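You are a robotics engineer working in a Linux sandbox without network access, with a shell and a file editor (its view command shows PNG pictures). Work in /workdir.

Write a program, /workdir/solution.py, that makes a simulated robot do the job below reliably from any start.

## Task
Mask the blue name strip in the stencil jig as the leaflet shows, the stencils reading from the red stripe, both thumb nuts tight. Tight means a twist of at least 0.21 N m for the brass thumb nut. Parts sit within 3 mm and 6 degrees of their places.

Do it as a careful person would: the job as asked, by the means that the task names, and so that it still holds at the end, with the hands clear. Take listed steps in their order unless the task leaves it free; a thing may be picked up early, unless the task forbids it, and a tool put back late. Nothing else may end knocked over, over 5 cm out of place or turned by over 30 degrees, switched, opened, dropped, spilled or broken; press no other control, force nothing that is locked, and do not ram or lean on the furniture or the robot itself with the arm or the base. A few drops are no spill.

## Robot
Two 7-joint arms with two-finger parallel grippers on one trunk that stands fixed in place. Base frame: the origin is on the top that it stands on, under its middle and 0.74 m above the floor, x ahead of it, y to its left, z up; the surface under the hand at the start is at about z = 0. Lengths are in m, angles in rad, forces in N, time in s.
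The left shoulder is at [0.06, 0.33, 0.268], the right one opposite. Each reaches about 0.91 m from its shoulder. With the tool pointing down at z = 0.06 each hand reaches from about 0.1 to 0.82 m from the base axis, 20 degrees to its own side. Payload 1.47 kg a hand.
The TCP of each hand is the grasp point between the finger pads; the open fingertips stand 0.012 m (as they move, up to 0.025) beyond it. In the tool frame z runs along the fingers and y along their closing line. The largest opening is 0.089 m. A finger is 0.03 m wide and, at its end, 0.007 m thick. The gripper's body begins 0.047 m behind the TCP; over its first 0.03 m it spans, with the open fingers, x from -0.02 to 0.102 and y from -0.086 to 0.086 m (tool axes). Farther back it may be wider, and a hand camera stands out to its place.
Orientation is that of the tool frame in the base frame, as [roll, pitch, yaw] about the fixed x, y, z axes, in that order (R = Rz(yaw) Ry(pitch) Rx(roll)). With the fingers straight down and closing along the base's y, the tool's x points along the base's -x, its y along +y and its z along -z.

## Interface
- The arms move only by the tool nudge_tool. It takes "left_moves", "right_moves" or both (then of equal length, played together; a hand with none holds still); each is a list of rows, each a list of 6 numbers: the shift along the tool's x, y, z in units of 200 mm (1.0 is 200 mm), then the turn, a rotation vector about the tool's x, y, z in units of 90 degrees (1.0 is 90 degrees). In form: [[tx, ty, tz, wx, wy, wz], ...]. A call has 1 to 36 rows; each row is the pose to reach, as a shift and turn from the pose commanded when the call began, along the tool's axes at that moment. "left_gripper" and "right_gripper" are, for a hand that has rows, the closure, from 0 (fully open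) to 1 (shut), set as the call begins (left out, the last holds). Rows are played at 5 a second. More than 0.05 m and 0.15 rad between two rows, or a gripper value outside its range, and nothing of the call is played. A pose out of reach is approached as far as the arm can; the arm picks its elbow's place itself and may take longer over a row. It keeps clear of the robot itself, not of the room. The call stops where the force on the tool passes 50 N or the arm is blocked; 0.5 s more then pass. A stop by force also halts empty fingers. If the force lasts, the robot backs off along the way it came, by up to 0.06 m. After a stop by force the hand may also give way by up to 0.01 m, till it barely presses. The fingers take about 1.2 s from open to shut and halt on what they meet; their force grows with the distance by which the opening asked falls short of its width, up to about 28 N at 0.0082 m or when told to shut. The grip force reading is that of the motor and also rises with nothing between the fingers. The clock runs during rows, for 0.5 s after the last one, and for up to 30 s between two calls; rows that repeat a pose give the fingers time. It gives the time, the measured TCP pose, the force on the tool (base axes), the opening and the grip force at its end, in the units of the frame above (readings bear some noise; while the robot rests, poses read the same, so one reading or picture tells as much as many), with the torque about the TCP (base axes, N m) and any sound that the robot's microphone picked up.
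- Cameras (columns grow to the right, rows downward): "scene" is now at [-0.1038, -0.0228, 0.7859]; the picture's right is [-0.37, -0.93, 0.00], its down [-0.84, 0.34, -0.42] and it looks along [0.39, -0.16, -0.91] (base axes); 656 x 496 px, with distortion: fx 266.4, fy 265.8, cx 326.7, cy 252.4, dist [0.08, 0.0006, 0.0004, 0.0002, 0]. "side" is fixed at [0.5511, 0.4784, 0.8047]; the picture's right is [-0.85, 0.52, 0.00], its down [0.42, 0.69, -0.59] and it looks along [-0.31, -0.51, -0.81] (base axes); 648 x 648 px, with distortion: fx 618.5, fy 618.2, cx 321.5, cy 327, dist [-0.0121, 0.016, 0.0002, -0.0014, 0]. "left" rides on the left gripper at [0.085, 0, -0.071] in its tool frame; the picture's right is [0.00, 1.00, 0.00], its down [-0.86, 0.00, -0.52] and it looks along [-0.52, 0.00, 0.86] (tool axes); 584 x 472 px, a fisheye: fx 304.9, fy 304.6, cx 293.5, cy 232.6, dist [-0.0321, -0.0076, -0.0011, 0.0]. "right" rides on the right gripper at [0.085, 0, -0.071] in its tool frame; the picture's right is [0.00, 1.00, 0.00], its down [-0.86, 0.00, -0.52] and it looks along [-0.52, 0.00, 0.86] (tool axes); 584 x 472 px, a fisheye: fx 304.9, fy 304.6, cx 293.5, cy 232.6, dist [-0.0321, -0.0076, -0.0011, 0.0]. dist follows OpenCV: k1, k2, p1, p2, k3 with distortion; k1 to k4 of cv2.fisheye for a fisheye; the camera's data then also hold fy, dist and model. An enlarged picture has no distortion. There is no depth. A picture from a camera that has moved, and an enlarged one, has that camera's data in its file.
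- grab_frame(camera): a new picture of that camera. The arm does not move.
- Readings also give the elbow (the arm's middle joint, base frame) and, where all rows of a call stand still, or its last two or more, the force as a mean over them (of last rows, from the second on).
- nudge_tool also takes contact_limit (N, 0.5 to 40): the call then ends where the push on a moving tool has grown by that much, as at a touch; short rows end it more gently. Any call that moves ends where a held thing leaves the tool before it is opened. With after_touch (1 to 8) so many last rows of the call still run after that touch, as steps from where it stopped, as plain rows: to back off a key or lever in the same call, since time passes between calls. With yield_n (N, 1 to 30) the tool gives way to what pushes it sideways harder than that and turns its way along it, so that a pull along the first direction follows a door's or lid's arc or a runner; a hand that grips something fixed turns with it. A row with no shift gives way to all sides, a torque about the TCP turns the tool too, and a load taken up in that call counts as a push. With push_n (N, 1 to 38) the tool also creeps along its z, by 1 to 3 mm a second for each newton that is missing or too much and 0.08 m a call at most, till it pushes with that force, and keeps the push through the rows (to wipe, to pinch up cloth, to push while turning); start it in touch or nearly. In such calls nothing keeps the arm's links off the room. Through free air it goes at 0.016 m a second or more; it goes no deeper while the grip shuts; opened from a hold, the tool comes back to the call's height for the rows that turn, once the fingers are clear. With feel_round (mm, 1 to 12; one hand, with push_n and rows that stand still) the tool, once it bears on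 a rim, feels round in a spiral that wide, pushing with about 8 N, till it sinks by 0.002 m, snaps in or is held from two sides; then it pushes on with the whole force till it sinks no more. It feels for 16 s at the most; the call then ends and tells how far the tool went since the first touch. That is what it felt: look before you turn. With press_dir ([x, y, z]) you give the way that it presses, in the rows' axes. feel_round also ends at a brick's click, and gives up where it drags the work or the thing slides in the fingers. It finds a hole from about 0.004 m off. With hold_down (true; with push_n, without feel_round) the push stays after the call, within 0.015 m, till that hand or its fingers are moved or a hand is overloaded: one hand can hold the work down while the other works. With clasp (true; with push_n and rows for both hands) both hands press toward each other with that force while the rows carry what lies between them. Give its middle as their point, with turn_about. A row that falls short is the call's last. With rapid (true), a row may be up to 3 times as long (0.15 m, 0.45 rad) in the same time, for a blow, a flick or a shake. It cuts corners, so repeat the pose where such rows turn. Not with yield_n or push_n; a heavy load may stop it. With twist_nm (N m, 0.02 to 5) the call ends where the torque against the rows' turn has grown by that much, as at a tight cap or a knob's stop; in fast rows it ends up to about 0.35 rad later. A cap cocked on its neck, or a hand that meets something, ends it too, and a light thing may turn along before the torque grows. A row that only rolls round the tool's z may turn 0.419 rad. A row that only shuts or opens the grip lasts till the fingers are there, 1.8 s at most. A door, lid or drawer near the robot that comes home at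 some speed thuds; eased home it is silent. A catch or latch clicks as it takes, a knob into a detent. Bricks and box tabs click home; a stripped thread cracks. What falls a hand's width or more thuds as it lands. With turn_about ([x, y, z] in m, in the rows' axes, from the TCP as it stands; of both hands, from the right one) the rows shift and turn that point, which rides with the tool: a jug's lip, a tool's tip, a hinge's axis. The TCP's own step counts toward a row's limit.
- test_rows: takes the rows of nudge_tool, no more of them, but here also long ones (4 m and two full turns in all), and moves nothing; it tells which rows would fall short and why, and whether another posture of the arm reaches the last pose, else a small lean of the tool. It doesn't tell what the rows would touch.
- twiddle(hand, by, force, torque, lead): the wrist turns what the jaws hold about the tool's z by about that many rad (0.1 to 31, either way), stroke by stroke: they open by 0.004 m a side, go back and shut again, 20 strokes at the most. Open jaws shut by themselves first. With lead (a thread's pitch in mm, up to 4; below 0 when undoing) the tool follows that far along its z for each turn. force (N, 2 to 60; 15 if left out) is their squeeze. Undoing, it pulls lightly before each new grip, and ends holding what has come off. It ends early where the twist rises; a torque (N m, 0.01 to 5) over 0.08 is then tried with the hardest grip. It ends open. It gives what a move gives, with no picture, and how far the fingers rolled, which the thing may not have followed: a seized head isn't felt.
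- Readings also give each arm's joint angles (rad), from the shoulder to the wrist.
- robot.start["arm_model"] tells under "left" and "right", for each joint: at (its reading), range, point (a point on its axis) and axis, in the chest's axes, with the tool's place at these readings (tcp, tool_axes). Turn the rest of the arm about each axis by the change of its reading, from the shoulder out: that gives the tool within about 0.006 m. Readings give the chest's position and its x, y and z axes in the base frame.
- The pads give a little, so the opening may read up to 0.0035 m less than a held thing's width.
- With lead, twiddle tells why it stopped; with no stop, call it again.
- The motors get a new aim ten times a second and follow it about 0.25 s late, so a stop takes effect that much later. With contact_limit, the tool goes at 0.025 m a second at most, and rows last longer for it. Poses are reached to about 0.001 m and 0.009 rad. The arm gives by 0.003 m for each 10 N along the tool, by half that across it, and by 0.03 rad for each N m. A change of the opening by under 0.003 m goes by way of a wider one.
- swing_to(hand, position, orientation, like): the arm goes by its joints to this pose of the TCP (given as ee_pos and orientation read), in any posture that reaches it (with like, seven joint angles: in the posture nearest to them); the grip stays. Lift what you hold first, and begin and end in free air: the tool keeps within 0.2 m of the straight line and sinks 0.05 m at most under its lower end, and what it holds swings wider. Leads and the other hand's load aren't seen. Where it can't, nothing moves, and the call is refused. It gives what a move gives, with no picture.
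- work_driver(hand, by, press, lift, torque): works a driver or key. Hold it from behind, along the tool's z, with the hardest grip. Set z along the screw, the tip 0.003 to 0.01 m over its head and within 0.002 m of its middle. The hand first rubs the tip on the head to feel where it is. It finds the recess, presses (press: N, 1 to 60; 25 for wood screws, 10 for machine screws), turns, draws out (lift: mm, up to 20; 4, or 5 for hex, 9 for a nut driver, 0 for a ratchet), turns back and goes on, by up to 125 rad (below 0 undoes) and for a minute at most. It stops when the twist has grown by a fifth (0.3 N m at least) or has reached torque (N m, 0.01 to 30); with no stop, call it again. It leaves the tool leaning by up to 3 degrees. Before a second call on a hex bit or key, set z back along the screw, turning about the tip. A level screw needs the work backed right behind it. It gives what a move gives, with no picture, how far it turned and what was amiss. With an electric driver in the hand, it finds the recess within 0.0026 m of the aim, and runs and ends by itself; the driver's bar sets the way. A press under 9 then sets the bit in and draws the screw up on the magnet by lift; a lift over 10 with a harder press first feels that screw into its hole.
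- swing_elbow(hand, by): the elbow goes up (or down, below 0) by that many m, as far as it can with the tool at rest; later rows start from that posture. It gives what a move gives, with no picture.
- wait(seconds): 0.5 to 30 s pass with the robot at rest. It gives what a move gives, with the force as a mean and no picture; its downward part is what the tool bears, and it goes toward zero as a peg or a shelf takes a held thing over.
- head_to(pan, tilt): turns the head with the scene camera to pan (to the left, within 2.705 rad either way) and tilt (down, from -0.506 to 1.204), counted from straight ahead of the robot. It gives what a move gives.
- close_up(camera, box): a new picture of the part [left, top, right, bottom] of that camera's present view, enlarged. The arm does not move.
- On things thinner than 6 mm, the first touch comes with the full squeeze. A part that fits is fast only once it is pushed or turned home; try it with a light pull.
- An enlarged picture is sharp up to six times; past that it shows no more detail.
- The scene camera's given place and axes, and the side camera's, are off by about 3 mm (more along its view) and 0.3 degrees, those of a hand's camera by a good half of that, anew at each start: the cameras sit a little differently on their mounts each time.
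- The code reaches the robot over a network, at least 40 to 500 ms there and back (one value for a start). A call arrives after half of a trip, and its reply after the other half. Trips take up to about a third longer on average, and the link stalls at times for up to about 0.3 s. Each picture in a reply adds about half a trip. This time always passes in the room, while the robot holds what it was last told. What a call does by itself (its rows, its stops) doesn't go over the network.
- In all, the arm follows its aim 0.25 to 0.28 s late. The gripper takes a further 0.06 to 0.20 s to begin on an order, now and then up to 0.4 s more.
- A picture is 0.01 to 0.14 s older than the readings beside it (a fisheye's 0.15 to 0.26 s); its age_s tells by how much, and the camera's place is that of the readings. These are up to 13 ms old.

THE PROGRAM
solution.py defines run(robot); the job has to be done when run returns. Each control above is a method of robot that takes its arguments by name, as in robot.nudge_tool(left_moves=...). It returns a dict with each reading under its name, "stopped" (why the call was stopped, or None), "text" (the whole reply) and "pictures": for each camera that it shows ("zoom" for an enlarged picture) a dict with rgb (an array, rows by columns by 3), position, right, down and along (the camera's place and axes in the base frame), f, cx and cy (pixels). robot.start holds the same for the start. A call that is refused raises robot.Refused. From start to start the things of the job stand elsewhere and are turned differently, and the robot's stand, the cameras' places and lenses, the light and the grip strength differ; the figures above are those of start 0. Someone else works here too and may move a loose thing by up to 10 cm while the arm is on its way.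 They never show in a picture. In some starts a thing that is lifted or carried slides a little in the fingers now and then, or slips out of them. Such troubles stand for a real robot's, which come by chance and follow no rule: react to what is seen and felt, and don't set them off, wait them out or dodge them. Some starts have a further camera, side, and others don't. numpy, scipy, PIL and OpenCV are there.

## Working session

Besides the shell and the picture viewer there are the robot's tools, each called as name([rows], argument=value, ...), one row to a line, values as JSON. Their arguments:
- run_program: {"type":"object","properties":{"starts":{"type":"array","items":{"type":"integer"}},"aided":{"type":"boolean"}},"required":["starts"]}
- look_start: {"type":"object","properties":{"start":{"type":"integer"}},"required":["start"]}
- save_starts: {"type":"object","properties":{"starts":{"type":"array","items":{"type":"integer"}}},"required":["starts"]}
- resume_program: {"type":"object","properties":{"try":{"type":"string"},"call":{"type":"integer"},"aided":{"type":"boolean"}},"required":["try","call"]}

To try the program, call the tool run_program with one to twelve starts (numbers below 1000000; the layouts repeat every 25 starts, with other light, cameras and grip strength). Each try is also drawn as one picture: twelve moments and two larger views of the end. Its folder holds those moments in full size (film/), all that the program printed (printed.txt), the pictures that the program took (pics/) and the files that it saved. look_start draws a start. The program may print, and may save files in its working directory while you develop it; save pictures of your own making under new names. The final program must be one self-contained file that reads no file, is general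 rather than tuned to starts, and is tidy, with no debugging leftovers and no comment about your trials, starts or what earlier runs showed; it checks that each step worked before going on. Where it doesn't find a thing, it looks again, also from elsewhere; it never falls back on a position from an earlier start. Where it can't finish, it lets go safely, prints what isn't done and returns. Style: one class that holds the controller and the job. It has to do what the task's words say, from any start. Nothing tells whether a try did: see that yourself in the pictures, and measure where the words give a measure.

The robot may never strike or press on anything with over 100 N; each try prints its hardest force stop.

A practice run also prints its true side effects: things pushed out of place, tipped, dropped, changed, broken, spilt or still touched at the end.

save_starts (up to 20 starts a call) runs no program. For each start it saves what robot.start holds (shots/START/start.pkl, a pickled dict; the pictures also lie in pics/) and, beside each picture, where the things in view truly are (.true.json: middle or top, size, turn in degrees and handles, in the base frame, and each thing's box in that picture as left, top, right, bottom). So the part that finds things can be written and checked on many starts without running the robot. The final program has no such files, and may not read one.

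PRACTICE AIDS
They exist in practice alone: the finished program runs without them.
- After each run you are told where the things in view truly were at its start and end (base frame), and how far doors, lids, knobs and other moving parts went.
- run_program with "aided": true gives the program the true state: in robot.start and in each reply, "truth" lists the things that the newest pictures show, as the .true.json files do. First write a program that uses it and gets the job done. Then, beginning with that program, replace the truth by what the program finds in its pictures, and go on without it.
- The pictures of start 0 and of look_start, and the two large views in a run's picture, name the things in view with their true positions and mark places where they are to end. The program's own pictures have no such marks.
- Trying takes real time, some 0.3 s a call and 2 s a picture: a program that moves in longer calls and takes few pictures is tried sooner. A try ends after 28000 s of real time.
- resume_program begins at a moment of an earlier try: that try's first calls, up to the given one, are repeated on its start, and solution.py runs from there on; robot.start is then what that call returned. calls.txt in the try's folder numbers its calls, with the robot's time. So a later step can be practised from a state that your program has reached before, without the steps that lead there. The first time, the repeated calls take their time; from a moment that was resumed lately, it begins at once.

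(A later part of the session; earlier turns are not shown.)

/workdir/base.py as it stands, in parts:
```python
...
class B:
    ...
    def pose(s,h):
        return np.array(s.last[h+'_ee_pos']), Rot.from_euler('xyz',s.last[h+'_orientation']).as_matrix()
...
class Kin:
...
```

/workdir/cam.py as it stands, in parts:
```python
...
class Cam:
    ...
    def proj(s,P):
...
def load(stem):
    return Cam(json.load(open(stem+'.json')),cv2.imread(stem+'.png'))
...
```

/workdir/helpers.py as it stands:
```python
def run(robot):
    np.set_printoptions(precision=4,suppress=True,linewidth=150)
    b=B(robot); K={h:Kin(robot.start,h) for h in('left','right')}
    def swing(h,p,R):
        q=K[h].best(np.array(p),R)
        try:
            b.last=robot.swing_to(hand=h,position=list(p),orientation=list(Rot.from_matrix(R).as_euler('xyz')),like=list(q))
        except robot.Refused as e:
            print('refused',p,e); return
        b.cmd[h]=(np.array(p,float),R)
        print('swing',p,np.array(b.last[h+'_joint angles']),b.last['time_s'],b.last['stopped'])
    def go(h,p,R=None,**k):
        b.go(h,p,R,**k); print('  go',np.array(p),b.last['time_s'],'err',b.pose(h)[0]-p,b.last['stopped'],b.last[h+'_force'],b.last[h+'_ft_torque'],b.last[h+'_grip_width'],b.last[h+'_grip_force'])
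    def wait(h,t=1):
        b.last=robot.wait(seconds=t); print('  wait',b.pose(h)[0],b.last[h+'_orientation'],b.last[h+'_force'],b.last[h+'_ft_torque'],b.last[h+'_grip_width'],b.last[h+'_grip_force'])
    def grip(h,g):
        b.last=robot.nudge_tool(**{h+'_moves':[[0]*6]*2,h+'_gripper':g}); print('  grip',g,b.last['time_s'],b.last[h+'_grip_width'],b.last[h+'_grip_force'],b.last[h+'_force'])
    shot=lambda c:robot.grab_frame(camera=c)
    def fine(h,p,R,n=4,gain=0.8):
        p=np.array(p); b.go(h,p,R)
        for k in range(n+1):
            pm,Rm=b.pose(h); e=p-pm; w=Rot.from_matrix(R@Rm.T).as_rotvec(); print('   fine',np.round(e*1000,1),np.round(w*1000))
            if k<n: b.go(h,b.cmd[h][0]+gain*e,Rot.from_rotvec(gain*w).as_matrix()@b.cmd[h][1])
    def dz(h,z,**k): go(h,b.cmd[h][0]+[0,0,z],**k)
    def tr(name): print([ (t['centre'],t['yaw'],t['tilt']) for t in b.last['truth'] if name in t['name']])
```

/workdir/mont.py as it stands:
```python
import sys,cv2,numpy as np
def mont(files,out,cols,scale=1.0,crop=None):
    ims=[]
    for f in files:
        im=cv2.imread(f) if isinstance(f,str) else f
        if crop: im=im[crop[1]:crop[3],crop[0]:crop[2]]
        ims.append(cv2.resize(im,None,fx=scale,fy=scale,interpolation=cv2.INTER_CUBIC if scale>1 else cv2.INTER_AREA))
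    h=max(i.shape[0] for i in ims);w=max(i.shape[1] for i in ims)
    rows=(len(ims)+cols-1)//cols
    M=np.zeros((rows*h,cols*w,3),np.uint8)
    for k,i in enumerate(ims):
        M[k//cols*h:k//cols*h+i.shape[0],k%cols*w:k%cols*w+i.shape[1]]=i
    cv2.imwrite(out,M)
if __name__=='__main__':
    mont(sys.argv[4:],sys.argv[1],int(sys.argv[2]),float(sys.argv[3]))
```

run_program(starts=[19], aided=true)

```text
start 19: the program ran to its end; ended at 126 s after 104 calls; force stops 0; side effects: stencil nut1 is still touched; picture: runs/008_start19/film.png
truly, at the start (base frame, m): blue name strip middle [0.252, -0.11, 0.019], turned -90.0 degrees; arrow stencil middle [0.516, 0.196, 0.019], turned -170.0 degrees; one stencil middle [0.186, 0.19, 0.015], turned 116.0 degrees; zero stencil middle [0.278, 0.278, 0.015], turned 55.0 degrees; zero stencil middle [0.485, 0.114, 0.019], turned -114.0 degrees; letter stencil middle [0.47, 0.032, 0.019], turned 4.0 degrees; star stencil middle [0.415, 0.25, 0.015], turned 14.0 degrees; black clamp frame middle [0.392, -0.425, 0.022], turned 0.0 degrees; brass thumb nut middle [0.238, -0.27, 0.018], turned 98.0 degrees; brass thumb nut middle [0.508, -0.202, 0.018], turned 80.0 degrees; stencil jig middle [0.372, -0.11, 0.036], turned -90.0 degrees; stencil work board middle [0.472, -0.11, 0.009], turned -90.0 degrees; stencil leaflet middle [0.636, -0.11, 0.142], turned -90.0 degrees
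truly, at the end (base frame, m): blue name strip middle [0.372, -0.11, 0.031], turned -90.0 degrees; arrow stencil middle [0.516, 0.196, 0.019], turned -170.0 degrees; one stencil middle [0.186, 0.19, 0.015], turned 116.0 degrees; zero stencil middle [0.278, 0.278, 0.015], turned 55.0 degrees; zero stencil middle [0.485, 0.114, 0.019], turned -114.0 degrees; letter stencil middle [0.372, -0.17, 0.033], turned -90.0 degrees; star stencil middle [0.415, 0.25, 0.015], turned 14.0 degrees; black clamp frame middle [0.372, -0.109, 0.048], turned 90.0 degrees; brass thumb nut middle [0.372, -0.256, 0.069], turned 99.0 degrees; brass thumb nut middle [0.508, -0.202, 0.018], turned 80.0 degrees; stencil jig middle [0.372, -0.11, 0.036], turned -90.0 degrees; stencil work board middle [0.472, -0.11, 0.009], turned -90.0 degrees; stencil leaflet middle [0.636, -0.11, 0.142], turned -90.0 degrees
9] [-3.142, -0.007, 1.574] [0.7, 0.2, 0.6] [0.14, -0.02, -0.04] 0.0803 27.5
[([0.372, -0.109, 0.048], 90.0, 0)]
  grip 0 96.9 0.0887 0.1 [-0.6, 0.1, 0.1]
  go [ 0.3719 -0.1095  0.1399] 98.0 err [ 0.0005  0.0004 -0.0009] None [-0.4, 0.6, 0.9] [-0.02, 0.01, 0.01] 0.0887 0.0
swing [0.238, -0.27, 0.12] [ 0.426 -1.045 -0.134  3.105 -0.126  1.08  -1.154] 100.2 None
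  grip 0.4 101.9 0.053 0.0 [-0.4, 0.6, -0.4]
   fine [ 1.2  0.7 -1.3] [-4. -6. -0.]
   fine [-0.4 -0.5  0.5] [ 7.  7. -0.]
   fine [ 0.  -0.3  0.5] [-3.  1. -0.]
  grip 1 107.8 0.0296 27.5 [0.4, 0.0, 0.4]
  wait [ 0.238  -0.2697  0.0394] [3.141, -0.003, 1.571] [-0.5, -0.4, 0.1] [0.03, 0.03, -0.01] 0.0296 27.9
  go [ 0.2386 -0.2698  0.1194] 110.9 err [-0.0004  0.0007  0.0012] None [-0.1, 0.1, -1.5] [0.01, -0.03, 0.02] 0.0296 27.6
  wait [ 0.2381 -0.2691  0.121 ] [3.141, -0.003, 1.571] [0.0, -0.1, -0.5] [-0.02, -0.01, -0.02] 0.0296 28.2
  go [ 0.372 -0.256  0.12 ] 115.9 err [ 0.0007 -0.001   0.0004] None [0.2, 0.0, -0.7] [-0.02, -0.02, 0.0] 0.0296 27.8
   fine [-0.7  0.1 -0.6] [-3.  1. -0.]
   fine [-0.5  0.1 -0.5] [-3.  1. -0.]
   fine [ 0.3 -0.2  0.7] [ 5.  1. -0.]
   fine [ 0.5  0.  -0.3] [ 5.  1. -0.]
   fine [0.5 0.1 0. ] [-3. -1. -0.]
  go [ 0.3717 -0.256   0.0784] 124.2 err [-0.0002 -0.0001  0.0129] stopped in row 9 (right hand): the force on the tool changed by as much as was asked; the commanded pose now lies on the row's line, as far along as the tool got [-1.1, -0.9, -0.6] [-0.04, 0.05, 0.01] 0.0296 28.0
  wait [ 0.3715 -0.2561  0.0913] [-3.141, -0.003, 1.571] [-1.7, 0.3, 0.5] [0.0, 0.0, 0.0] 0.0296 27.5
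[([0.372, -0.256, 0.069], 99.0, 0), ([0.508, -0.202, 0.018], 80.0, 0)]
time_s: 125.9
left_ee_pos: [0.4001, 0.3998, 0.2497]
left_orientation: [3.141, -0.002, -2.344]
left_force: [0.5, -0.2, -0.2]
left_mean force: [-0.04, -0.05, -0.04]
left_ft_torque: [0.03, 0.03, -0.01]
left_grip_width: 0.0888
left_grip_force: 0.1
left_joint angles: [-0.164, -0.431, -0.035, 2.395, -0.016, 1.18, -2.532]
left_elbow: [-0.0154, 0.3172, 0.5581]
right_ee_pos: [0.3715, -0.2561, 0.0913]
right_orientation: [-3.141, -0.003, 1.571]
right_force: [-1.7, 0.3, 0.5]
right_mean force: [-1.03, -0.03, 0.33]
right_ft_torque: [0.0, 0.0, 0.0]
right_grip_width: 0.0296
right_grip_force: 27.5
right_joint angles: [1.538, -0.967, -1.328, 2.66, -1.066, 1.143, -0.55]
right_elbow: [0.1035, -0.5667, 0.4465]
chest position: [-0.0001, 0.0, 0.2679]
chest axes: [[1.0, 0.0, 0.0], [0.0, 1.0, 0.0], [0.0, 0.0, 1.0]]
head pan, tilt: [-0.099, 1.077]
```

```bash
cd /workdir; d=$(ls -d runs/* | tail -1); grep -v '^left_\|^chest\|^head\|elbow' $d/printed.txt | sed 's/the force on the tool changed by.*got//' | cut -c1-200; ls $d/pics/*.png | xargs -n1 basename | tr '\n' ' '; tail -2 $d/calls.txt
```

```text
swing [0.4, 0.4, 0.25] [-0.166 -0.433 -0.03   2.395 -0.016  1.18  -2.532] 2.2 None
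swing [0.252, -0.11, 0.12] [ 0.876 -0.452 -0.021  2.808 -0.017  0.787 -0.7  ] 5.2 None
   fine [-0.9  0.3 -0.6] [ 5. -2.  2.]
   fine [-0.1 -0.9  0.6] [-6.  2.  2.]
   fine [ 0.6  0.3 -0.1] [ 3. -0. -0.]
   fine [ 0.5 -0.1 -0.2] [ 3. -0. -0.]
   fine [-0.5  0.4 -0.2] [-5.  2. -0.]
  grip 1 12.3 0.0438 28.1 [-0.4, -0.2, 0.2]
  wait [ 0.2526 -0.1102  0.0424] [3.138, -0.005, 1.571] [0.3, -0.2, 0.2] [-0.15, 0.02, 0.03] 0.0438 27.4
  go [ 0.2521 -0.1103  0.0928] 15.4 err [-0.0008 -0.0006 -0.0005] None [0.0, 0.1, -0.9] [-0.03, 0.02, 0.02] 0.0438 27.6
  wait [ 0.2514 -0.1105  0.0924] [3.138, -0.005, 1.571] [0.6, 0.4, -0.8] [0.03, -0.01, 0.01] 0.0438 27.6
  go [ 0.372 -0.11   0.09 ] 20.4 err [ 0.0006  0.0004 -0.0002] None [-0.2, -0.2, -0.7] [0.01, 0.05, 0.01] 0.0438 27.4
   fine [-0.7 -0.2 -0.3] [-5.  4. -0.]
   fine [0.4 0.2 0.8] [ 4.  2. -0.]
   fine [-0.2 -0.1 -0.1] [ 2. -7.  2.]
   fine [ 0.2 -0.2  0. ] [ 4.  2. -0.]
   fine [0.3 0.3 0.3] [-5.  4.  2.]
  go [ 0.3718 -0.1102  0.0433] 29.2 err [0.0005 0.0006 0.0112] stopped in row 11 (right hand):  [-0.6, -0.9, 1.1] [-0.05, 0.0, -0.02] 0.0438 27.7
  wait [ 0.3718 -0.1099  0.0545] [3.14, -0.005, 1.571] [-0.2, 0.3, -0.8] [-0.02, -0.02, -0.02] 0.0438 28.2
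[([0.372, -0.11, 0.031], -90.0, 0)]
  grip 0.3 32.7 0.0625 0.1 [0.1, -0.3, 0.5]
  go [ 0.3718 -0.1102  0.1345] 33.8 err [-0.0005  0.0002 -0.0001] None [-0.3, -0.9, -0.5] [0.0, -0.03, 0.03] 0.0625 0.1
swing [0.47, 0.032, 0.1] [ 0.693  0.408  0.035  1.885 -0.023  0.852 -2.471] 36.8 None
  grip 0.2 38.7 0.071 0.0 [0.3, 0.8, 0.0]
   fine [-0.2 -0.9  0.1] [6. 0. 0.]
   fine [-0.1 -0.1  0. ] [-5. -0.  2.]
   fine [-0.3 -0.1 -0.1] [-5.  2.  2.]
  grip 1 43.7 0.0531 27.9 [-0.2, 0.1, 0.2]
  wait [0.4703 0.0321 0.0421] [3.137, 0.002, -3.074] [-1.0, 1.1, 0.8] [0.01, -0.01, 0.0] 0.0531 28.0
  go [0.4698 0.0312 0.1021] 46.8 err [0.0005 0.0002 0.0001] None [-0.6, 0.3, 0.5] [-0.01, 0.04, 0.0] 0.0531 27.4
  wait [0.4702 0.0314 0.1021] [3.137, 0.002, -3.074] [-0.2, 0.2, -0.3] [-0.04, 0.02, -0.01] 0.0531 27.2
swing [ 0.372 -0.17   0.11 ] [ 0.497 -0.206 -0.024  2.635 -0.009  0.71  -1.089] 52.3 None
   fine [-0.7 -0.6 -0.4] [ 1.  2. -0.]
   fine [ 0.7 -0.3  0.9] [ 1.  2. -0.]
   fine [-0.4  0.7 -0.3] [ 1.  2. -0.]
   fine [ 0.6 -0.3 -0.1] [-2. -7. -0.]
   fine [-0.5 -0.2 -0.1] [-0.  2. -0.]
  go [ 0.3722 -0.1704  0.0451] 60.7 err [0.0004 0.0007 0.0107] stopped in row 13 (right hand):  [0.0, 0.5, -0.1] [0.02, 0.01, 0.0] 0.0531 27.8
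  wait [ 0.3724 -0.1697  0.0558] [3.14, 0.0, 1.571] [1.0, -0.2, 0.4] [-0.03, 0.01, -0.03] 0.0531 28.0
[([0.372, -0.169, 0.033], -90.0, 0)]
  grip 0.25 64.2 0.0668 0.1 [0.1, -0.9, 1.1]
  go [ 0.3722 -0.1704  0.1358] 65.3 err [-0.0009 -0.0005 -0.0001] None [-0.4, 0.3, 0.2] [0.01, 0.01, 0.01] 0.0668 0.0
swing [0.392, -0.425, 0.13] [-0.257 -0.269 -0.021  2.627 -0.007  0.787 -0.272] 67.6 None
  grip 0 69.1 0.0887 0.0 [0.0, 0.4, 0.3]
   fine [-0.2 -0.2 -0.2] [-2. -4.  0.]
   fine [-0.2 -0.2 -0.2] [-2. -2.  0.]
   fine [-0.1 -0.2 -0.2] [0. 7. 0.]
  grip 1 74.2 0.0803 27.4 [-0.5, -0.2, -0.6]
  wait [ 0.3921 -0.4248  0.0338] [-3.142, -0.009, 0.0] [1.0, 0.2, -0.5] [-0.02, -0.25, 0.06] 0.0803 27.4
  go [ 0.3917 -0.4253  0.1132] 77.4 err [-0.0005 -0.0009 -0.0005] None [-0.7, 0.9, -0.7] [-0.03, 0.0, 0.01] 0.0803 27.6
  wait [ 0.3911 -0.4262  0.1132] [3.14, -0.005, 0.0] [0.5, 0.5, -1.2] [-0.02, -0.01, 0.01] 0.0803 27.4
  go [ 0.372 -0.21   0.11 ] 82.4 err [0.0009 0.0004 0.0004] None [0.7, 0.0, -2.4] [-0.02, 0.0, 0.0] 0.0803 27.4
  go [ 0.372 -0.11   0.11 ] 84.3 err [0.0002 0.0003 0.001 ] None [-0.3, 0.5, -1.7] [-0.04, 0.04, 0.02] 0.0803 26.9
   fine [-0.2  0.1 -0.8] [0. 1. 3.]
   fine [0.1 0.2 0.9] [ 2.  1. -5.]
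   fine [ 0.   0.1 -0.4] [2. 1. 4.]
   fine [ 0.   0.2 -0.3] [2. 1. 6.]
   fine [ 0.  -0.7  0.3] [-7.  0. -5.]
  go [ 0.3719 -0.1095  0.0485] 93.4 err [-0.0001  0.0004  0.0114] stopped in row 16 (right hand):  [-1.3, 0.0, 1.3] [0.15, -0.01, 0.1] 0.0803 27.1
  wait [ 0.3718 -0.1091  0.0599] [-3.142, -0.007, 1.574] [0.7, 0.2, 0.6] [0.14, -0.02, -0.04] 0.0803 27.5
[([0.372, -0.109, 0.048], 90.0, 0)]
  grip 0 96.9 0.0887 0.1 [-0.6, 0.1, 0.1]
  go [ 0.3719 -0.1095  0.1399] 98.0 err [ 0.0005  0.0004 -0.0009] None [-0.4, 0.6, 0.9] [-0.02, 0.01, 0.01] 0.0887 0.0
swing [0.238, -0.27, 0.12] [ 0.426 -1.045 -0.134  3.105 -0.126  1.08  -1.154] 100.2 None
  grip 0.4 101.9 0.053 0.0 [-0.4, 0.6, -0.4]
   fine [ 1.2  0.7 -1.3] [-4. -6. -0.]
   fine [-0.4 -0.5  0.5] [ 7.  7. -0.]
   fine [ 0.  -0.3  0.5] [-3.  1. -0.]
  grip 1 107.8 0.0296 27.5 [0.4, 0.0, 0.4]
  wait [ 0.238  -0.2697  0.0394] [3.141, -0.003, 1.571] [-0.5, -0.4, 0.1] [0.03, 0.03, -0.01] 0.0296 27.9
  go [ 0.2386 -0.2698  0.1194] 110.9 err [-0.0004  0.0007  0.0012] None [-0.1, 0.1, -1.5] [0.01, -0.03, 0.02] 0.0296 27.6
  wait [ 0.2381 -0.2691  0.121 ] [3.141, -0.003, 1.571] [0.0, -0.1, -0.5] [-0.02, -0.01, -0.02] 0.0296 28.2
  go [ 0.372 -0.256  0.12 ] 115.9 err [ 0.0007 -0.001   0.0004] None [0.2, 0.0, -0.7] [-0.02, -0.02, 0.0] 0.0296 27.8
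   fine [-0.7  0.1 -0.6] [-3.  1. -0.]
   fine [-0.5  0.1 -0.5] [-3.  1. -0.]
   fine [ 0.3 -0.2  0.7] [ 5.  1. -0.]
   fine [ 0.5  0.  -0.3] [ 5.  1. -0.]
   fine [0.5 0.1 0. ] [-3. -1. -0.]
  go [ 0.3717 -0.256   0.0784] 124.2 err [-0.0002 -0.0001  0.0129] stopped in row 9 (right hand):  [-1.1, -0.9, -0.6] [-0.04, 0.05, 0.01] 0.0296 28.0
  wait [ 0.3715 -0.2561  0.0913] [-3.141, -0.003, 1.571] [-1.7, 0.3, 0.5] [0.0, 0.0, 0.0] 0.0296 27.5
[([0.372, -0.256, 0.069], 99.0, 0), ([0.508, -0.202, 0.018], 80.0, 0)]
time_s: 125.9
right_ee_pos: [0.3715, -0.2561, 0.0913]
right_orientation: [-3.141, -0.003, 1.571]
right_force: [-1.7, 0.3, 0.5]
right_mean force: [-1.03, -0.03, 0.33]
right_ft_torque: [0.0, 0.0, 0.0]
right_grip_width: 0.0296
right_grip_force: 27.5
right_joint angles: [1.538, -0.967, -1.328, 2.66, -1.066, 1.143, -0.55]
000_left.png 000_right.png 000_scene.png 000_side.png 004_right.png 013_right.png 017_right.png 019_right.png 026_right.png 030_right.png 033_right.png 037_right.png 044_right.png 048_right.png 050_right.png 057_right.png 061_right.png 064_right.png 068_right.png 075_right.png 079_right.png 082_right.png 089_right.png 093_right.png 096_right.png 100_right.png 107_right.png 111_right.png 113_right.png 120_right.png 123_right.png 103 125.9 s wait
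104 126.1 s grab_frame
```

```bash
cd /workdir; python3 -c "
from mont import *
def f(n):
    i=np.ascontiguousarray(cv2.imread('runs/008_start19/pics/%03d_right.png'%n)[::-1,::-1]); cv2.putText(i,str(n),(2,20),0,.7,(0,0,255),2); return i
mont([f(n) for n in (4,19,26,37,50,57,68,82,89,93,113,120)],'v/a.png',3,1)
"
```

```text
(no output)
```

View /workdir/v/a.png

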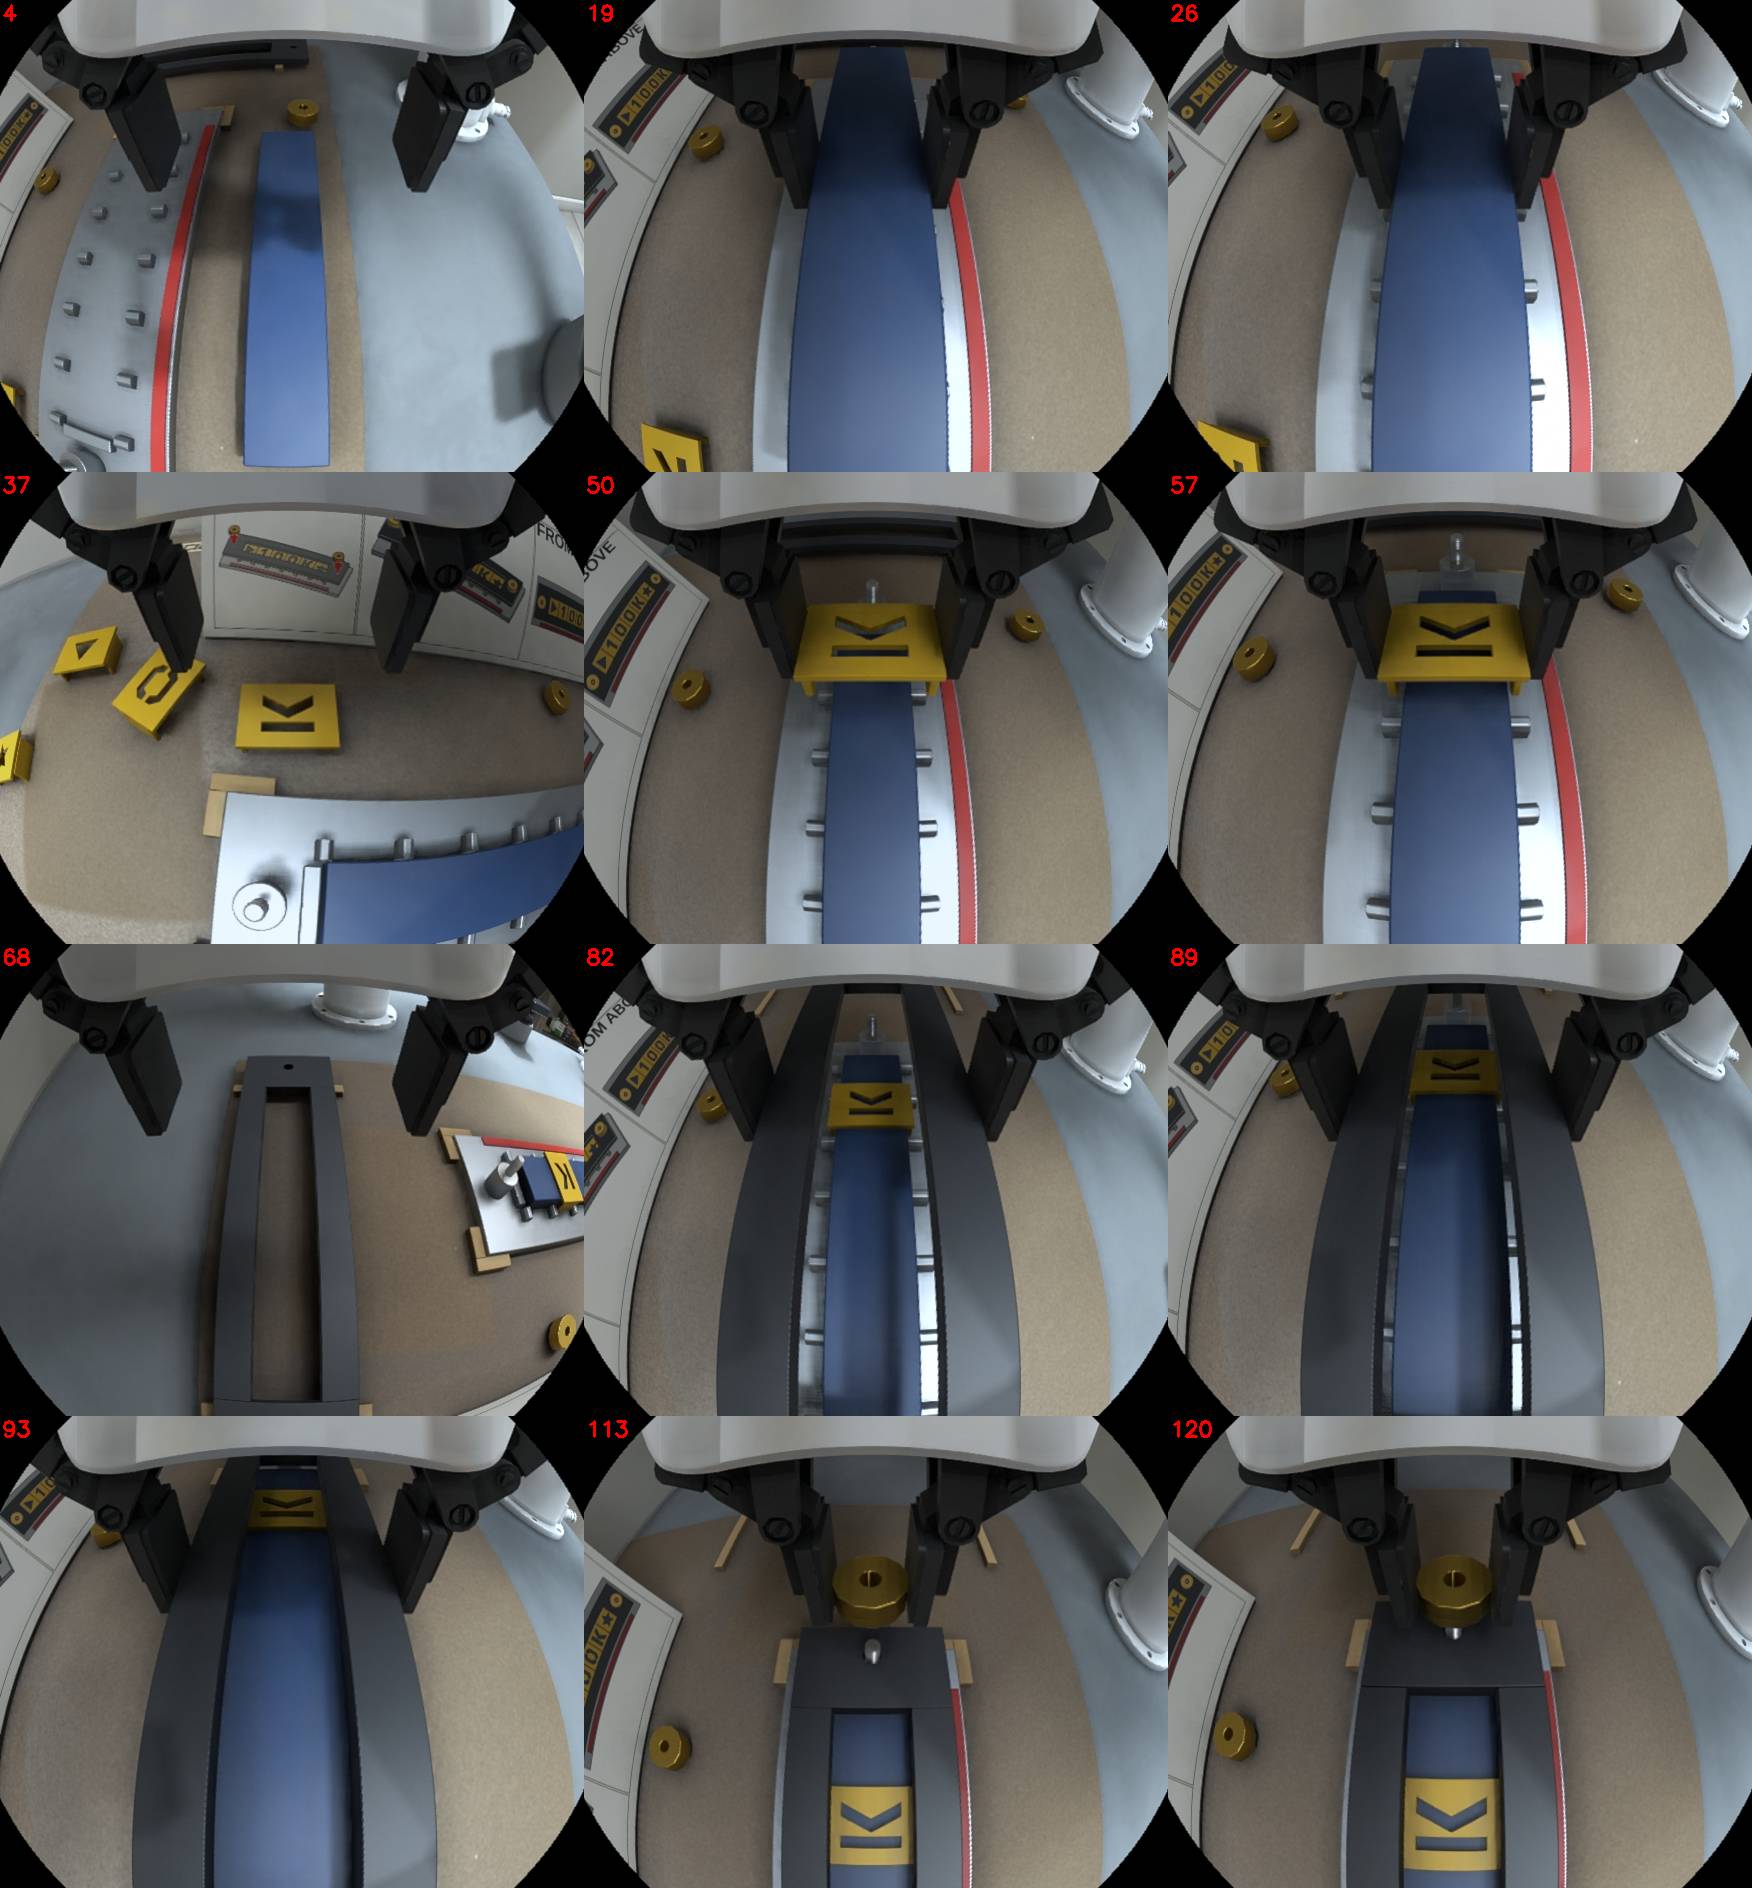

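```bash
cd /workdir; cat base.py helpers.py > solution.py; python3 - <<'E'
s=open('solution.py').read()
s=s.replace("b=B(robot); K={h:Kin(robot.start,h) for h in('left','right')}","b=B(robot)")
open('solution.py','w').write(s)
E
cat >> solution.py <<'E'
    h='right'
    print(list(robot.start))
    def short(r): print('\n'.join(l for l in r['text'].split('\n') if not l.startswith(('left','chest','head','right_elbow','right_joint'))))
    for k in range(4):
        b.last=robot.twiddle(hand=h,by=[6,31,31,31][k],lead=1.25,torque=0.35); short(b.last); print(b.last['stopped'], [k for k in b.last if not k.startswith(('left_','right_'))])
        b.last['truth']=shot(h)['truth']; tr('nut')
        if k>0 and 'twist' in b.last['text']: break
E
```

```text
(no output)
```

resume_program(try="008_start19", call=103, aided=true)

```text
start 19: the program ran to its end; ended at 313 s after 8 calls; force stops 0; side effects: none; picture: runs/009_start19/film.png
truly, at the start (base frame, m): blue name strip middle [0.252, -0.11, 0.019], turned -90.0 degrees; arrow stencil middle [0.516, 0.196, 0.019], turned -170.0 degrees; one stencil middle [0.186, 0.19, 0.015], turned 116.0 degrees; zero stencil middle [0.278, 0.278, 0.015], turned 55.0 degrees; zero stencil middle [0.485, 0.114, 0.019], turned -114.0 degrees; letter stencil middle [0.47, 0.032, 0.019], turned 4.0 degrees; star stencil middle [0.415, 0.25, 0.015], turned 14.0 degrees; black clamp frame middle [0.392, -0.425, 0.022], turned 0.0 degrees; brass thumb nut middle [0.238, -0.27, 0.018], turned 98.0 degrees; brass thumb nut middle [0.508, -0.202, 0.018], turned 80.0 degrees; stencil jig middle [0.372, -0.11, 0.036], turned -90.0 degrees; stencil work board middle [0.472, -0.11, 0.009], turned -90.0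 degrees; stencil leaflet middle [0.636, -0.11, 0.142], turned -90.0 degrees
truly, at the end (base frame, m): blue name strip middle [0.372, -0.11, 0.031], turned -90.0 degrees; arrow stencil middle [0.516, 0.196, 0.019], turned -170.0 degrees; one stencil middle [0.186, 0.19, 0.015], turned 117.0 degrees; zero stencil middle [0.278, 0.278, 0.015], turned 55.0 degrees; zero stencil middle [0.485, 0.114, 0.019], turned -114.0 degrees; letter stencil middle [0.372, -0.17, 0.033], turned -90.0 degrees; star stencil middle [0.415, 0.25, 0.015], turned 14.0 degrees; black clamp frame middle [0.372, -0.109, 0.048], turned 90.0 degrees; brass thumb nut middle [0.371, -0.256, 0.062], turned 75.0 degrees; brass thumb nut middle [0.508, -0.202, 0.018], turned 80.0 degrees; stencil jig middle [0.372, -0.11, 0.036], turned -90.0 degrees; stencil work board middle [0.472, -0.11, 0.009], turned -90.0 degrees; stencil leaflet middle [0.636, -0.11, 0.142], turned -90.0 degrees
ped', 'text', 'time_s', 'left_ee_pos', 'left_orientation', 'left_force', 'left_mean force', 'left_ft_torque', 'left_grip_width', 'left_grip_force', 'left_joint angles', 'left_elbow', 'right_ee_pos', 'right_orientation', 'right_force', 'right_mean force', 'right_ft_torque', 'right_grip_width', 'right_grip_force', 'right_joint angles', 'right_elbow', 'chest position', 'chest axes', 'head pan, tilt', 'truth', 'pictures', 'arm_model']
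time_s: 145.2
right_ee_pos: [0.3715, -0.2566, 0.0903]
right_orientation: [-3.136, 0.006, -1.29]
right_force: [-0.9, 1.0, -0.3]
right_mean force: [0.04, -0.16, 0.19]
right_ft_torque: [-0.02, 0.0, -0.02]
right_grip_width: 0.0446
right_grip_force: 0.1
fingers rolled: 6.004
strokes: 3
None ['stopped', 'text', 'time_s', 'chest position', 'chest axes', 'head pan, tilt', 'fingers rolled', 'strokes', 'truth', 'pictures']
[([0.371, -0.256, 0.068], 120.0, 0), ([0.508, -0.202, 0.018], 80.0, 0)]
time_s: 208.9
right_ee_pos: [0.3716, -0.256, 0.088]
right_orientation: [-3.141, 0.005, -2.51]
right_force: [0.2, -0.1, -0.2]
right_mean force: [0.02, 0.03, -0.01]
right_ft_torque: [0.01, 0.01, 0.04]
right_grip_width: 0.0446
right_grip_force: 0.1
fingers rolled: 16.93
strokes: 6
None ['stopped', 'text', 'time_s', 'chest position', 'chest axes', 'head pan, tilt', 'fingers rolled', 'strokes', 'truth', 'pictures']
[([0.372, -0.256, 0.065], -129.0, 0), ([0.508, -0.202, 0.018], 80.0, 0)]
time_s: 288.6
right_ee_pos: [0.3714, -0.2561, 0.0834]
right_orientation: [-3.14, 0.009, -2.065]
right_force: [-0.4, 0.2, 0.1]
right_mean force: [-0.12, 0.18, -0.03]
right_ft_torque: [-0.04, -0.02, 0.03]
right_grip_width: 0.0446
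right_grip_force: 0.0
fingers rolled: 16.074
strokes: 8
None ['stopped', 'text', 'time_s', 'chest position', 'chest axes', 'head pan, tilt', 'fingers rolled', 'strokes', 'truth', 'pictures']
[([0.371, -0.256, 0.062], 75.0, 0), ([0.508, -0.202, 0.018], 80.0, 0)]
time_s: 313.0
right_ee_pos: [0.3715, -0.2564, 0.0827]
right_orientation: [-3.138, -0.003, -0.033]
right_force: [0.4, -0.5, 0.7]
right_mean force: [-0.01, -0.03, -0.09]
right_ft_torque: [-0.02, -0.02, -0.01]
right_grip_width: 0.0446
right_grip_force: 0.2
fingers rolled: 1.1
strokes: 3
stopped: the twist at the wrist rose to the torque asked for
the twist at the wrist rose to the torque asked for ['stopped', 'text', 'time_s', 'chest position', 'chest axes', 'head pan, tilt', 'fingers rolled', 'strokes', 'truth', 'pictures']
[([0.371, -0.256, 0.062], 75.0, 0), ([0.508, -0.202, 0.018], 80.0, 0)]
```

```bash
cd /workdir; d=$(ls -d runs/* | tail -1); echo $d; cat $d/printed.txt | cut -c1-400
```

```text
runs/009_start19
['stopped', 'text', 'time_s', 'left_ee_pos', 'left_orientation', 'left_force', 'left_mean force', 'left_ft_torque', 'left_grip_width', 'left_grip_force', 'left_joint angles', 'left_elbow', 'right_ee_pos', 'right_orientation', 'right_force', 'right_mean force', 'right_ft_torque', 'right_grip_width', 'right_grip_force', 'right_joint angles', 'right_elbow', 'chest position', 'chest axes', 'head pan, 
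time_s: 145.2
right_ee_pos: [0.3715, -0.2566, 0.0903]
right_orientation: [-3.136, 0.006, -1.29]
right_force: [-0.9, 1.0, -0.3]
right_mean force: [0.04, -0.16, 0.19]
right_ft_torque: [-0.02, 0.0, -0.02]
right_grip_width: 0.0446
right_grip_force: 0.1
fingers rolled: 6.004
strokes: 3
None ['stopped', 'text', 'time_s', 'chest position', 'chest axes', 'head pan, tilt', 'fingers rolled', 'strokes', 'truth', 'pictures']
[([0.371, -0.256, 0.068], 120.0, 0), ([0.508, -0.202, 0.018], 80.0, 0)]
time_s: 208.9
right_ee_pos: [0.3716, -0.256, 0.088]
right_orientation: [-3.141, 0.005, -2.51]
right_force: [0.2, -0.1, -0.2]
right_mean force: [0.02, 0.03, -0.01]
right_ft_torque: [0.01, 0.01, 0.04]
right_grip_width: 0.0446
right_grip_force: 0.1
fingers rolled: 16.93
strokes: 6
None ['stopped', 'text', 'time_s', 'chest position', 'chest axes', 'head pan, tilt', 'fingers rolled', 'strokes', 'truth', 'pictures']
[([0.372, -0.256, 0.065], -129.0, 0), ([0.508, -0.202, 0.018], 80.0, 0)]
time_s: 288.6
right_ee_pos: [0.3714, -0.2561, 0.0834]
right_orientation: [-3.14, 0.009, -2.065]
right_force: [-0.4, 0.2, 0.1]
right_mean force: [-0.12, 0.18, -0.03]
right_ft_torque: [-0.04, -0.02, 0.03]
right_grip_width: 0.0446
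right_grip_force: 0.0
fingers rolled: 16.074
strokes: 8
None ['stopped', 'text', 'time_s', 'chest position', 'chest axes', 'head pan, tilt', 'fingers rolled', 'strokes', 'truth', 'pictures']
[([0.371, -0.256, 0.062], 75.0, 0), ([0.508, -0.202, 0.018], 80.0, 0)]
time_s: 313.0
right_ee_pos: [0.3715, -0.2564, 0.0827]
right_orientation: [-3.138, -0.003, -0.033]
right_force: [0.4, -0.5, 0.7]
right_mean force: [-0.01, -0.03, -0.09]
right_ft_torque: [-0.02, -0.02, -0.01]
right_grip_width: 0.0446
right_grip_force: 0.2
fingers rolled: 1.1
strokes: 3
stopped: the twist at the wrist rose to the torque asked for
the twist at the wrist rose to the torque asked for ['stopped', 'text', 'time_s', 'chest position', 'chest axes', 'head pan, tilt', 'fingers rolled', 'strokes', 'truth', 'pictures']
[([0.371, -0.256, 0.062], 75.0, 0), ([0.508, -0.202, 0.018], 80.0, 0)]
```

```bash
cd /workdir; tail -4 runs/009_start19/calls.txt; cat base.py helpers.py > solution.py; cat >> solution.py <<'E'
    h='right'
    b.last=robot.wait(seconds=0.5); b.cmd[h]=b.pose(h)
    def short(r): print('\n'.join(l for l in r['text'].split('\n') if not l.startswith(('left','chest','head','right_elbow','right_joint'))))
    grip(h,1); wait(h)
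    for k in range(14):
        b.last=robot.nudge_tool(right_moves=[[0,0,0,0,0,0.015/1.571]]*3); l=b.last
        print(k,l['right_orientation'],l['right_ft_torque'],l['right_grip_width'],l['stopped'],[x for x in l['text'].split('\n') if 'sound' in x or 'hear' in x],[t['yaw'] for t in shot(h)['truth'] if 'nut' in t['name']])
    grip(h,0.5)
    for tq in (0.5,0.7,1.0,1.4):
        b.last=robot.twiddle(hand=h,by=6,lead=1.25,torque=tq); print(tq); short(b.last)
        b.last['truth']=shot(h)['truth']; tr('nut')
E
```

```text
108 288.6 s twiddle
109 288.8 s grab_frame
110 313.0 s twiddle
111 313.2 s grab_frame
```

resume_program(try="009_start19", call=110, aided=true)

```text
start 19: the program ran to its end; ended at 460 s after 40 calls; force stops 0; side effects: none; picture: runs/010_start19/film.png
truly, at the start (base frame, m): blue name strip middle [0.252, -0.11, 0.019], turned -90.0 degrees; arrow stencil middle [0.516, 0.196, 0.019], turned -170.0 degrees; one stencil middle [0.186, 0.19, 0.015], turned 116.0 degrees; zero stencil middle [0.278, 0.278, 0.015], turned 55.0 degrees; zero stencil middle [0.485, 0.114, 0.019], turned -114.0 degrees; letter stencil middle [0.47, 0.032, 0.019], turned 4.0 degrees; star stencil middle [0.415, 0.25, 0.015], turned 14.0 degrees; black clamp frame middle [0.392, -0.425, 0.022], turned 0.0 degrees; brass thumb nut middle [0.238, -0.27, 0.018], turned 98.0 degrees; brass thumb nut middle [0.508, -0.202, 0.018], turned 80.0 degrees; stencil jig middle [0.372, -0.11, 0.036], turned -90.0 degrees; stencil work board middle [0.472, -0.11, 0.009], turned -90.0 degrees; stencil leaflet middle [0.636, -0.11, 0.142], turned -90.0 degrees
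truly, at the end (base frame, m): blue name strip middle [0.372, -0.11, 0.031], turned -90.0 degrees; arrow stencil middle [0.516, 0.196, 0.019], turned -170.0 degrees; one stencil middle [0.186, 0.19, 0.015], turned 117.0 degrees; zero stencil middle [0.278, 0.278, 0.015], turned 55.0 degrees; zero stencil middle [0.485, 0.114, 0.019], turned -114.0 degrees; letter stencil middle [0.372, -0.17, 0.033], turned -90.0 degrees; star stencil middle [0.415, 0.25, 0.015], turned 14.0 degrees; black clamp frame middle [0.372, -0.11, 0.048], turned 90.0 degrees; brass thumb nut middle [0.372, -0.256, 0.062], turned 70.0 degrees; brass thumb nut middle [0.508, -0.202, 0.018], turned 80.0 degrees; stencil jig middle [0.372, -0.11, 0.036], turned -90.0 degrees; stencil work board middle [0.472, -0.11, 0.009], turned -90.0 degrees; stencil leaflet middle [0.636, -0.11, 0.142], turned -90.0 degrees
0.0]
1 [-3.14, -0.003, -0.05] [-0.14, 0.03, 0.34] 0.0287 None [] [74.0, 80.0]
2 [-3.14, -0.003, -0.065] [0.11, 0.01, 0.4] 0.0287 None [] [74.0, 80.0]
3 [-3.14, -0.003, -0.077] [0.01, -0.01, 0.16] 0.0287 None [] [74.0, 80.0]
4 [-3.14, -0.005, -0.094] [-0.14, 0.03, 0.25] 0.0287 None [] [74.0, 80.0]
5 [-3.14, -0.005, -0.11] [-0.14, -0.02, 0.22] 0.0296 None [] [73.0, 80.0]
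6 [-3.14, -0.005, -0.122] [0.06, 0.0, 0.35] 0.0296 None [] [73.0, 80.0]
7 [-3.14, -0.005, -0.14] [0.0, 0.02, 0.39] 0.0296 None [] [73.0, 80.0]
8 [-3.14, -0.007, -0.153] [-0.2, -0.03, 0.14] 0.0296 None [] [73.0, 80.0]
9 [-3.14, -0.002, -0.171] [-0.09, 0.04, 0.31] 0.0296 None [] [73.0, 80.0]
10 [-3.14, -0.002, -0.183] [-0.13, -0.02, 0.13] 0.0296 None [] [73.0, 80.0]
11 [-3.14, -0.003, -0.199] [0.07, 0.01, 0.3] 0.0296 None [] [72.0, 80.0]
12 [-3.14, -0.003, -0.215] [-0.17, -0.02, 0.08] 0.0296 None [] [72.0, 80.0]
13 [-3.14, -0.004, -0.234] [0.11, -0.05, 0.18] 0.03 None [] [72.0, 80.0]
  grip 0.5 341.4 0.0439 0.0 [0.8, -0.2, 0.6]
0.5
time_s: 364.8
right_ee_pos: [0.3717, -0.2561, 0.0812]
right_orientation: [-3.141, 0.002, -3.093]
right_force: [1.1, -0.3, -1.0]
right_mean force: [-0.05, -0.02, -0.17]
right_ft_torque: [0.0, 0.01, 0.03]
right_grip_width: 0.045
right_grip_force: 0.1
fingers rolled: 6.004
strokes: 3
[([0.372, -0.256, 0.062], 71.0, 0), ([0.508, -0.202, 0.018], 80.0, 0)]
0.7
time_s: 394.5
right_ee_pos: [0.3713, -0.2573, 0.0792]
right_orientation: [3.138, -0.002, -2.799]
right_force: [0.3, 0.5, 0.8]
right_mean force: [-0.64, 0.57, -0.17]
right_ft_torque: [0.01, -0.04, 0.03]
right_grip_width: 0.0445
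right_grip_force: 0.0
fingers rolled: 6.004
strokes: 3
[([0.371, -0.256, 0.062], 71.0, 0), ([0.508, -0.202, 0.018], 80.0, 0)]
1.0
time_s: 422.6
right_ee_pos: [0.3709, -0.2574, 0.0784]
right_orientation: [3.138, 0.0, -2.491]
right_force: [-0.4, 0.5, -0.1]
right_mean force: [-0.59, 0.71, 0.36]
right_ft_torque: [-0.02, 0.0, -0.03]
right_grip_width: 0.0441
right_grip_force: 0.0
fingers rolled: 6.004
strokes: 3
[([0.371, -0.256, 0.062], 70.0, 0), ([0.508, -0.202, 0.018], 80.0, 0)]
1.4
time_s: 459.3
right_ee_pos: [0.3714, -0.2563, 0.0783]
right_orientation: [3.141, 0.001, -1.222]
right_force: [1.0, -0.1, -0.5]
right_mean force: [0.04, 0.14, -0.21]
right_ft_torque: [-0.01, 0.03, -0.01]
right_grip_width: 0.0443
right_grip_force: 0.1
fingers rolled: 4.294
strokes: 4
stopped: it turns too hard, or the strokes slip, at about 0.68 N m
[([0.372, -0.256, 0.062], 70.0, 0), ([0.508, -0.202, 0.018], 80.0, 0)]
```

```bash
cd /workdir; d=$(ls -d runs/* | tail -1); echo $d; head -20 $d/printed.txt | cut -c1-200
```

```text
runs/010_start19
  grip 1 315.9 0.0287 28.0 [0.0, -0.2, -0.5]
  wait [ 0.3716 -0.2562  0.0829] [-3.14, -0.002, -0.03] [-0.4, 0.6, 0.4] [0.14, 0.05, 0.17] 0.0287 28.1
0 [-3.14, -0.002, -0.036] [0.03, 0.02, 0.39] 0.0287 None [] [75.0, 80.0]
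1 [-3.14, -0.003, -0.05] [-0.14, 0.03, 0.34] 0.0287 None [] [74.0, 80.0]
2 [-3.14, -0.003, -0.065] [0.11, 0.01, 0.4] 0.0287 None [] [74.0, 80.0]
3 [-3.14, -0.003, -0.077] [0.01, -0.01, 0.16] 0.0287 None [] [74.0, 80.0]
4 [-3.14, -0.005, -0.094] [-0.14, 0.03, 0.25] 0.0287 None [] [74.0, 80.0]
5 [-3.14, -0.005, -0.11] [-0.14, -0.02, 0.22] 0.0296 None [] [73.0, 80.0]
6 [-3.14, -0.005, -0.122] [0.06, 0.0, 0.35] 0.0296 None [] [73.0, 80.0]
7 [-3.14, -0.005, -0.14] [0.0, 0.02, 0.39] 0.0296 None [] [73.0, 80.0]
8 [-3.14, -0.007, -0.153] [-0.2, -0.03, 0.14] 0.0296 None [] [73.0, 80.0]
9 [-3.14, -0.002, -0.171] [-0.09, 0.04, 0.31] 0.0296 None [] [73.0, 80.0]
10 [-3.14, -0.002, -0.183] [-0.13, -0.02, 0.13] 0.0296 None [] [73.0, 80.0]
11 [-3.14, -0.003, -0.199] [0.07, 0.01, 0.3] 0.0296 None [] [72.0, 80.0]
12 [-3.14, -0.003, -0.215] [-0.17, -0.02, 0.08] 0.0296 None [] [72.0, 80.0]
13 [-3.14, -0.004, -0.234] [0.11, -0.05, 0.18] 0.03 None [] [72.0, 80.0]
  grip 0.5 341.4 0.0439 0.0 [0.8, -0.2, 0.6]
0.5
time_s: 364.8
right_ee_pos: [0.3717, -0.2561, 0.0812]
```

```bash
cd /workdir; cat > overlay.py <<'E'
import pickle,sys
from cam import *
from base import *
from mont import mont
# link index (0 = base), start, end (zero posture, from the arm's foot), radius
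LIMBS=[(0,(0,0,0.04),(0,0,0.16),0.05),(1,(0,0,0.2),(0,0,0.268),0.052),(1,(0,-0.005,0.268),(0,0.03,0.268),0.055),
(2,(0,0.075,0.268),(0,0.075,0.33),0.055),(2,(0,0.05,0.37),(0,0,0.45),0.055),
(3,(0,0,0.47),(0.0525,0,0.561),0.052),(4,(0.0525,0.065,0.561),(0,0.06,0.63),0.052),(4,(-0.01,0.03,0.66),(-0.025,0,0.72),0.05),
(5,(-0.025,0,0.74),(-0.025,0.065,0.83),0.042),(5,(-0.025,0.065,0.85),(-0.025,0.055,0.9035),0.042),
(6,(-0.025,0,0.9035),(-0.101,0,0.9035),0.045),(6,(-0.101,0,0.89),(-0.101,0,0.99),0.042)]
exec(open('limbs.py').read()) if len(sys.argv)>1 else 0
def frames(k,q):
    R=np.eye(3);t=np.zeros(3);out=[(R,t)]
    for i in range(7):
        Ri=Rot.from_rotvec(k.ax[i]*(q[i]-k.at[i])).as_matrix(); t=t+R@(k.pt[i]-Ri@k.pt[i]);R=R@Ri; out.append((R,t))
    return out
ims=[]
for s,c,crop in((4,'scene',(0,30,500,430)),(6,'scene',(156,0,656,400)),(20,'scene',(156,0,656,400)),(17,'scene',(0,0,656,496)),(1,'side',(0,0,648,648)),(0,'scene',(156,0,656,400))):
    st=pickle.load(open(f'shots/{s}/start.pkl','rb')); C=load(f'shots/{s}/pics/000_{c}'); sc=1.3; im=cv2.resize(C.img,None,fx=sc,fy=sc)
    for h in('left','right'):
        k=Kin(st,h); F0=frames(k,np.zeros(7)); F=frames(k,k.at); foot=k.pt[0]*[1,1,0]
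        for l,a,b,r in LIMBS:
            for t in np.linspace(0,1,3):
                p=foot+np.array(a)*(1-t)+np.array(b)*t; p=F0[l][0].T@(p-F0[l][1]); p=F[l][0]@p+F[l][1]
                d=np.linalg.norm(p-C.p); v=(p-C.p)/d; e1=np.cross(v,[0.1,0.2,1]);e1/=np.linalg.norm(e1);e2=np.cross(v,e1)
                an=np.linspace(0,6.283,30)[:,None]; uv=C.proj(p+r*(np.cos(an)*e1+np.sin(an)*e2))*sc
                if (p-C.p)@C.R[:,2]>0.1: cv2.polylines(im,[uv.astype(np.int32)],True,[(0,0,0),(0,0,255),(0,160,0),(255,0,0),(0,140,255),(255,0,255),(200,200,0)][l],1,cv2.LINE_AA)
    x0,y0,x1,y1=[int(v*sc) for v in crop]; ims.append(im[y0:y1,x0:x1][:560,:680])
mont(ims,'v/a.png',3)
E
python3 overlay.py
```

```text
(no output)
```

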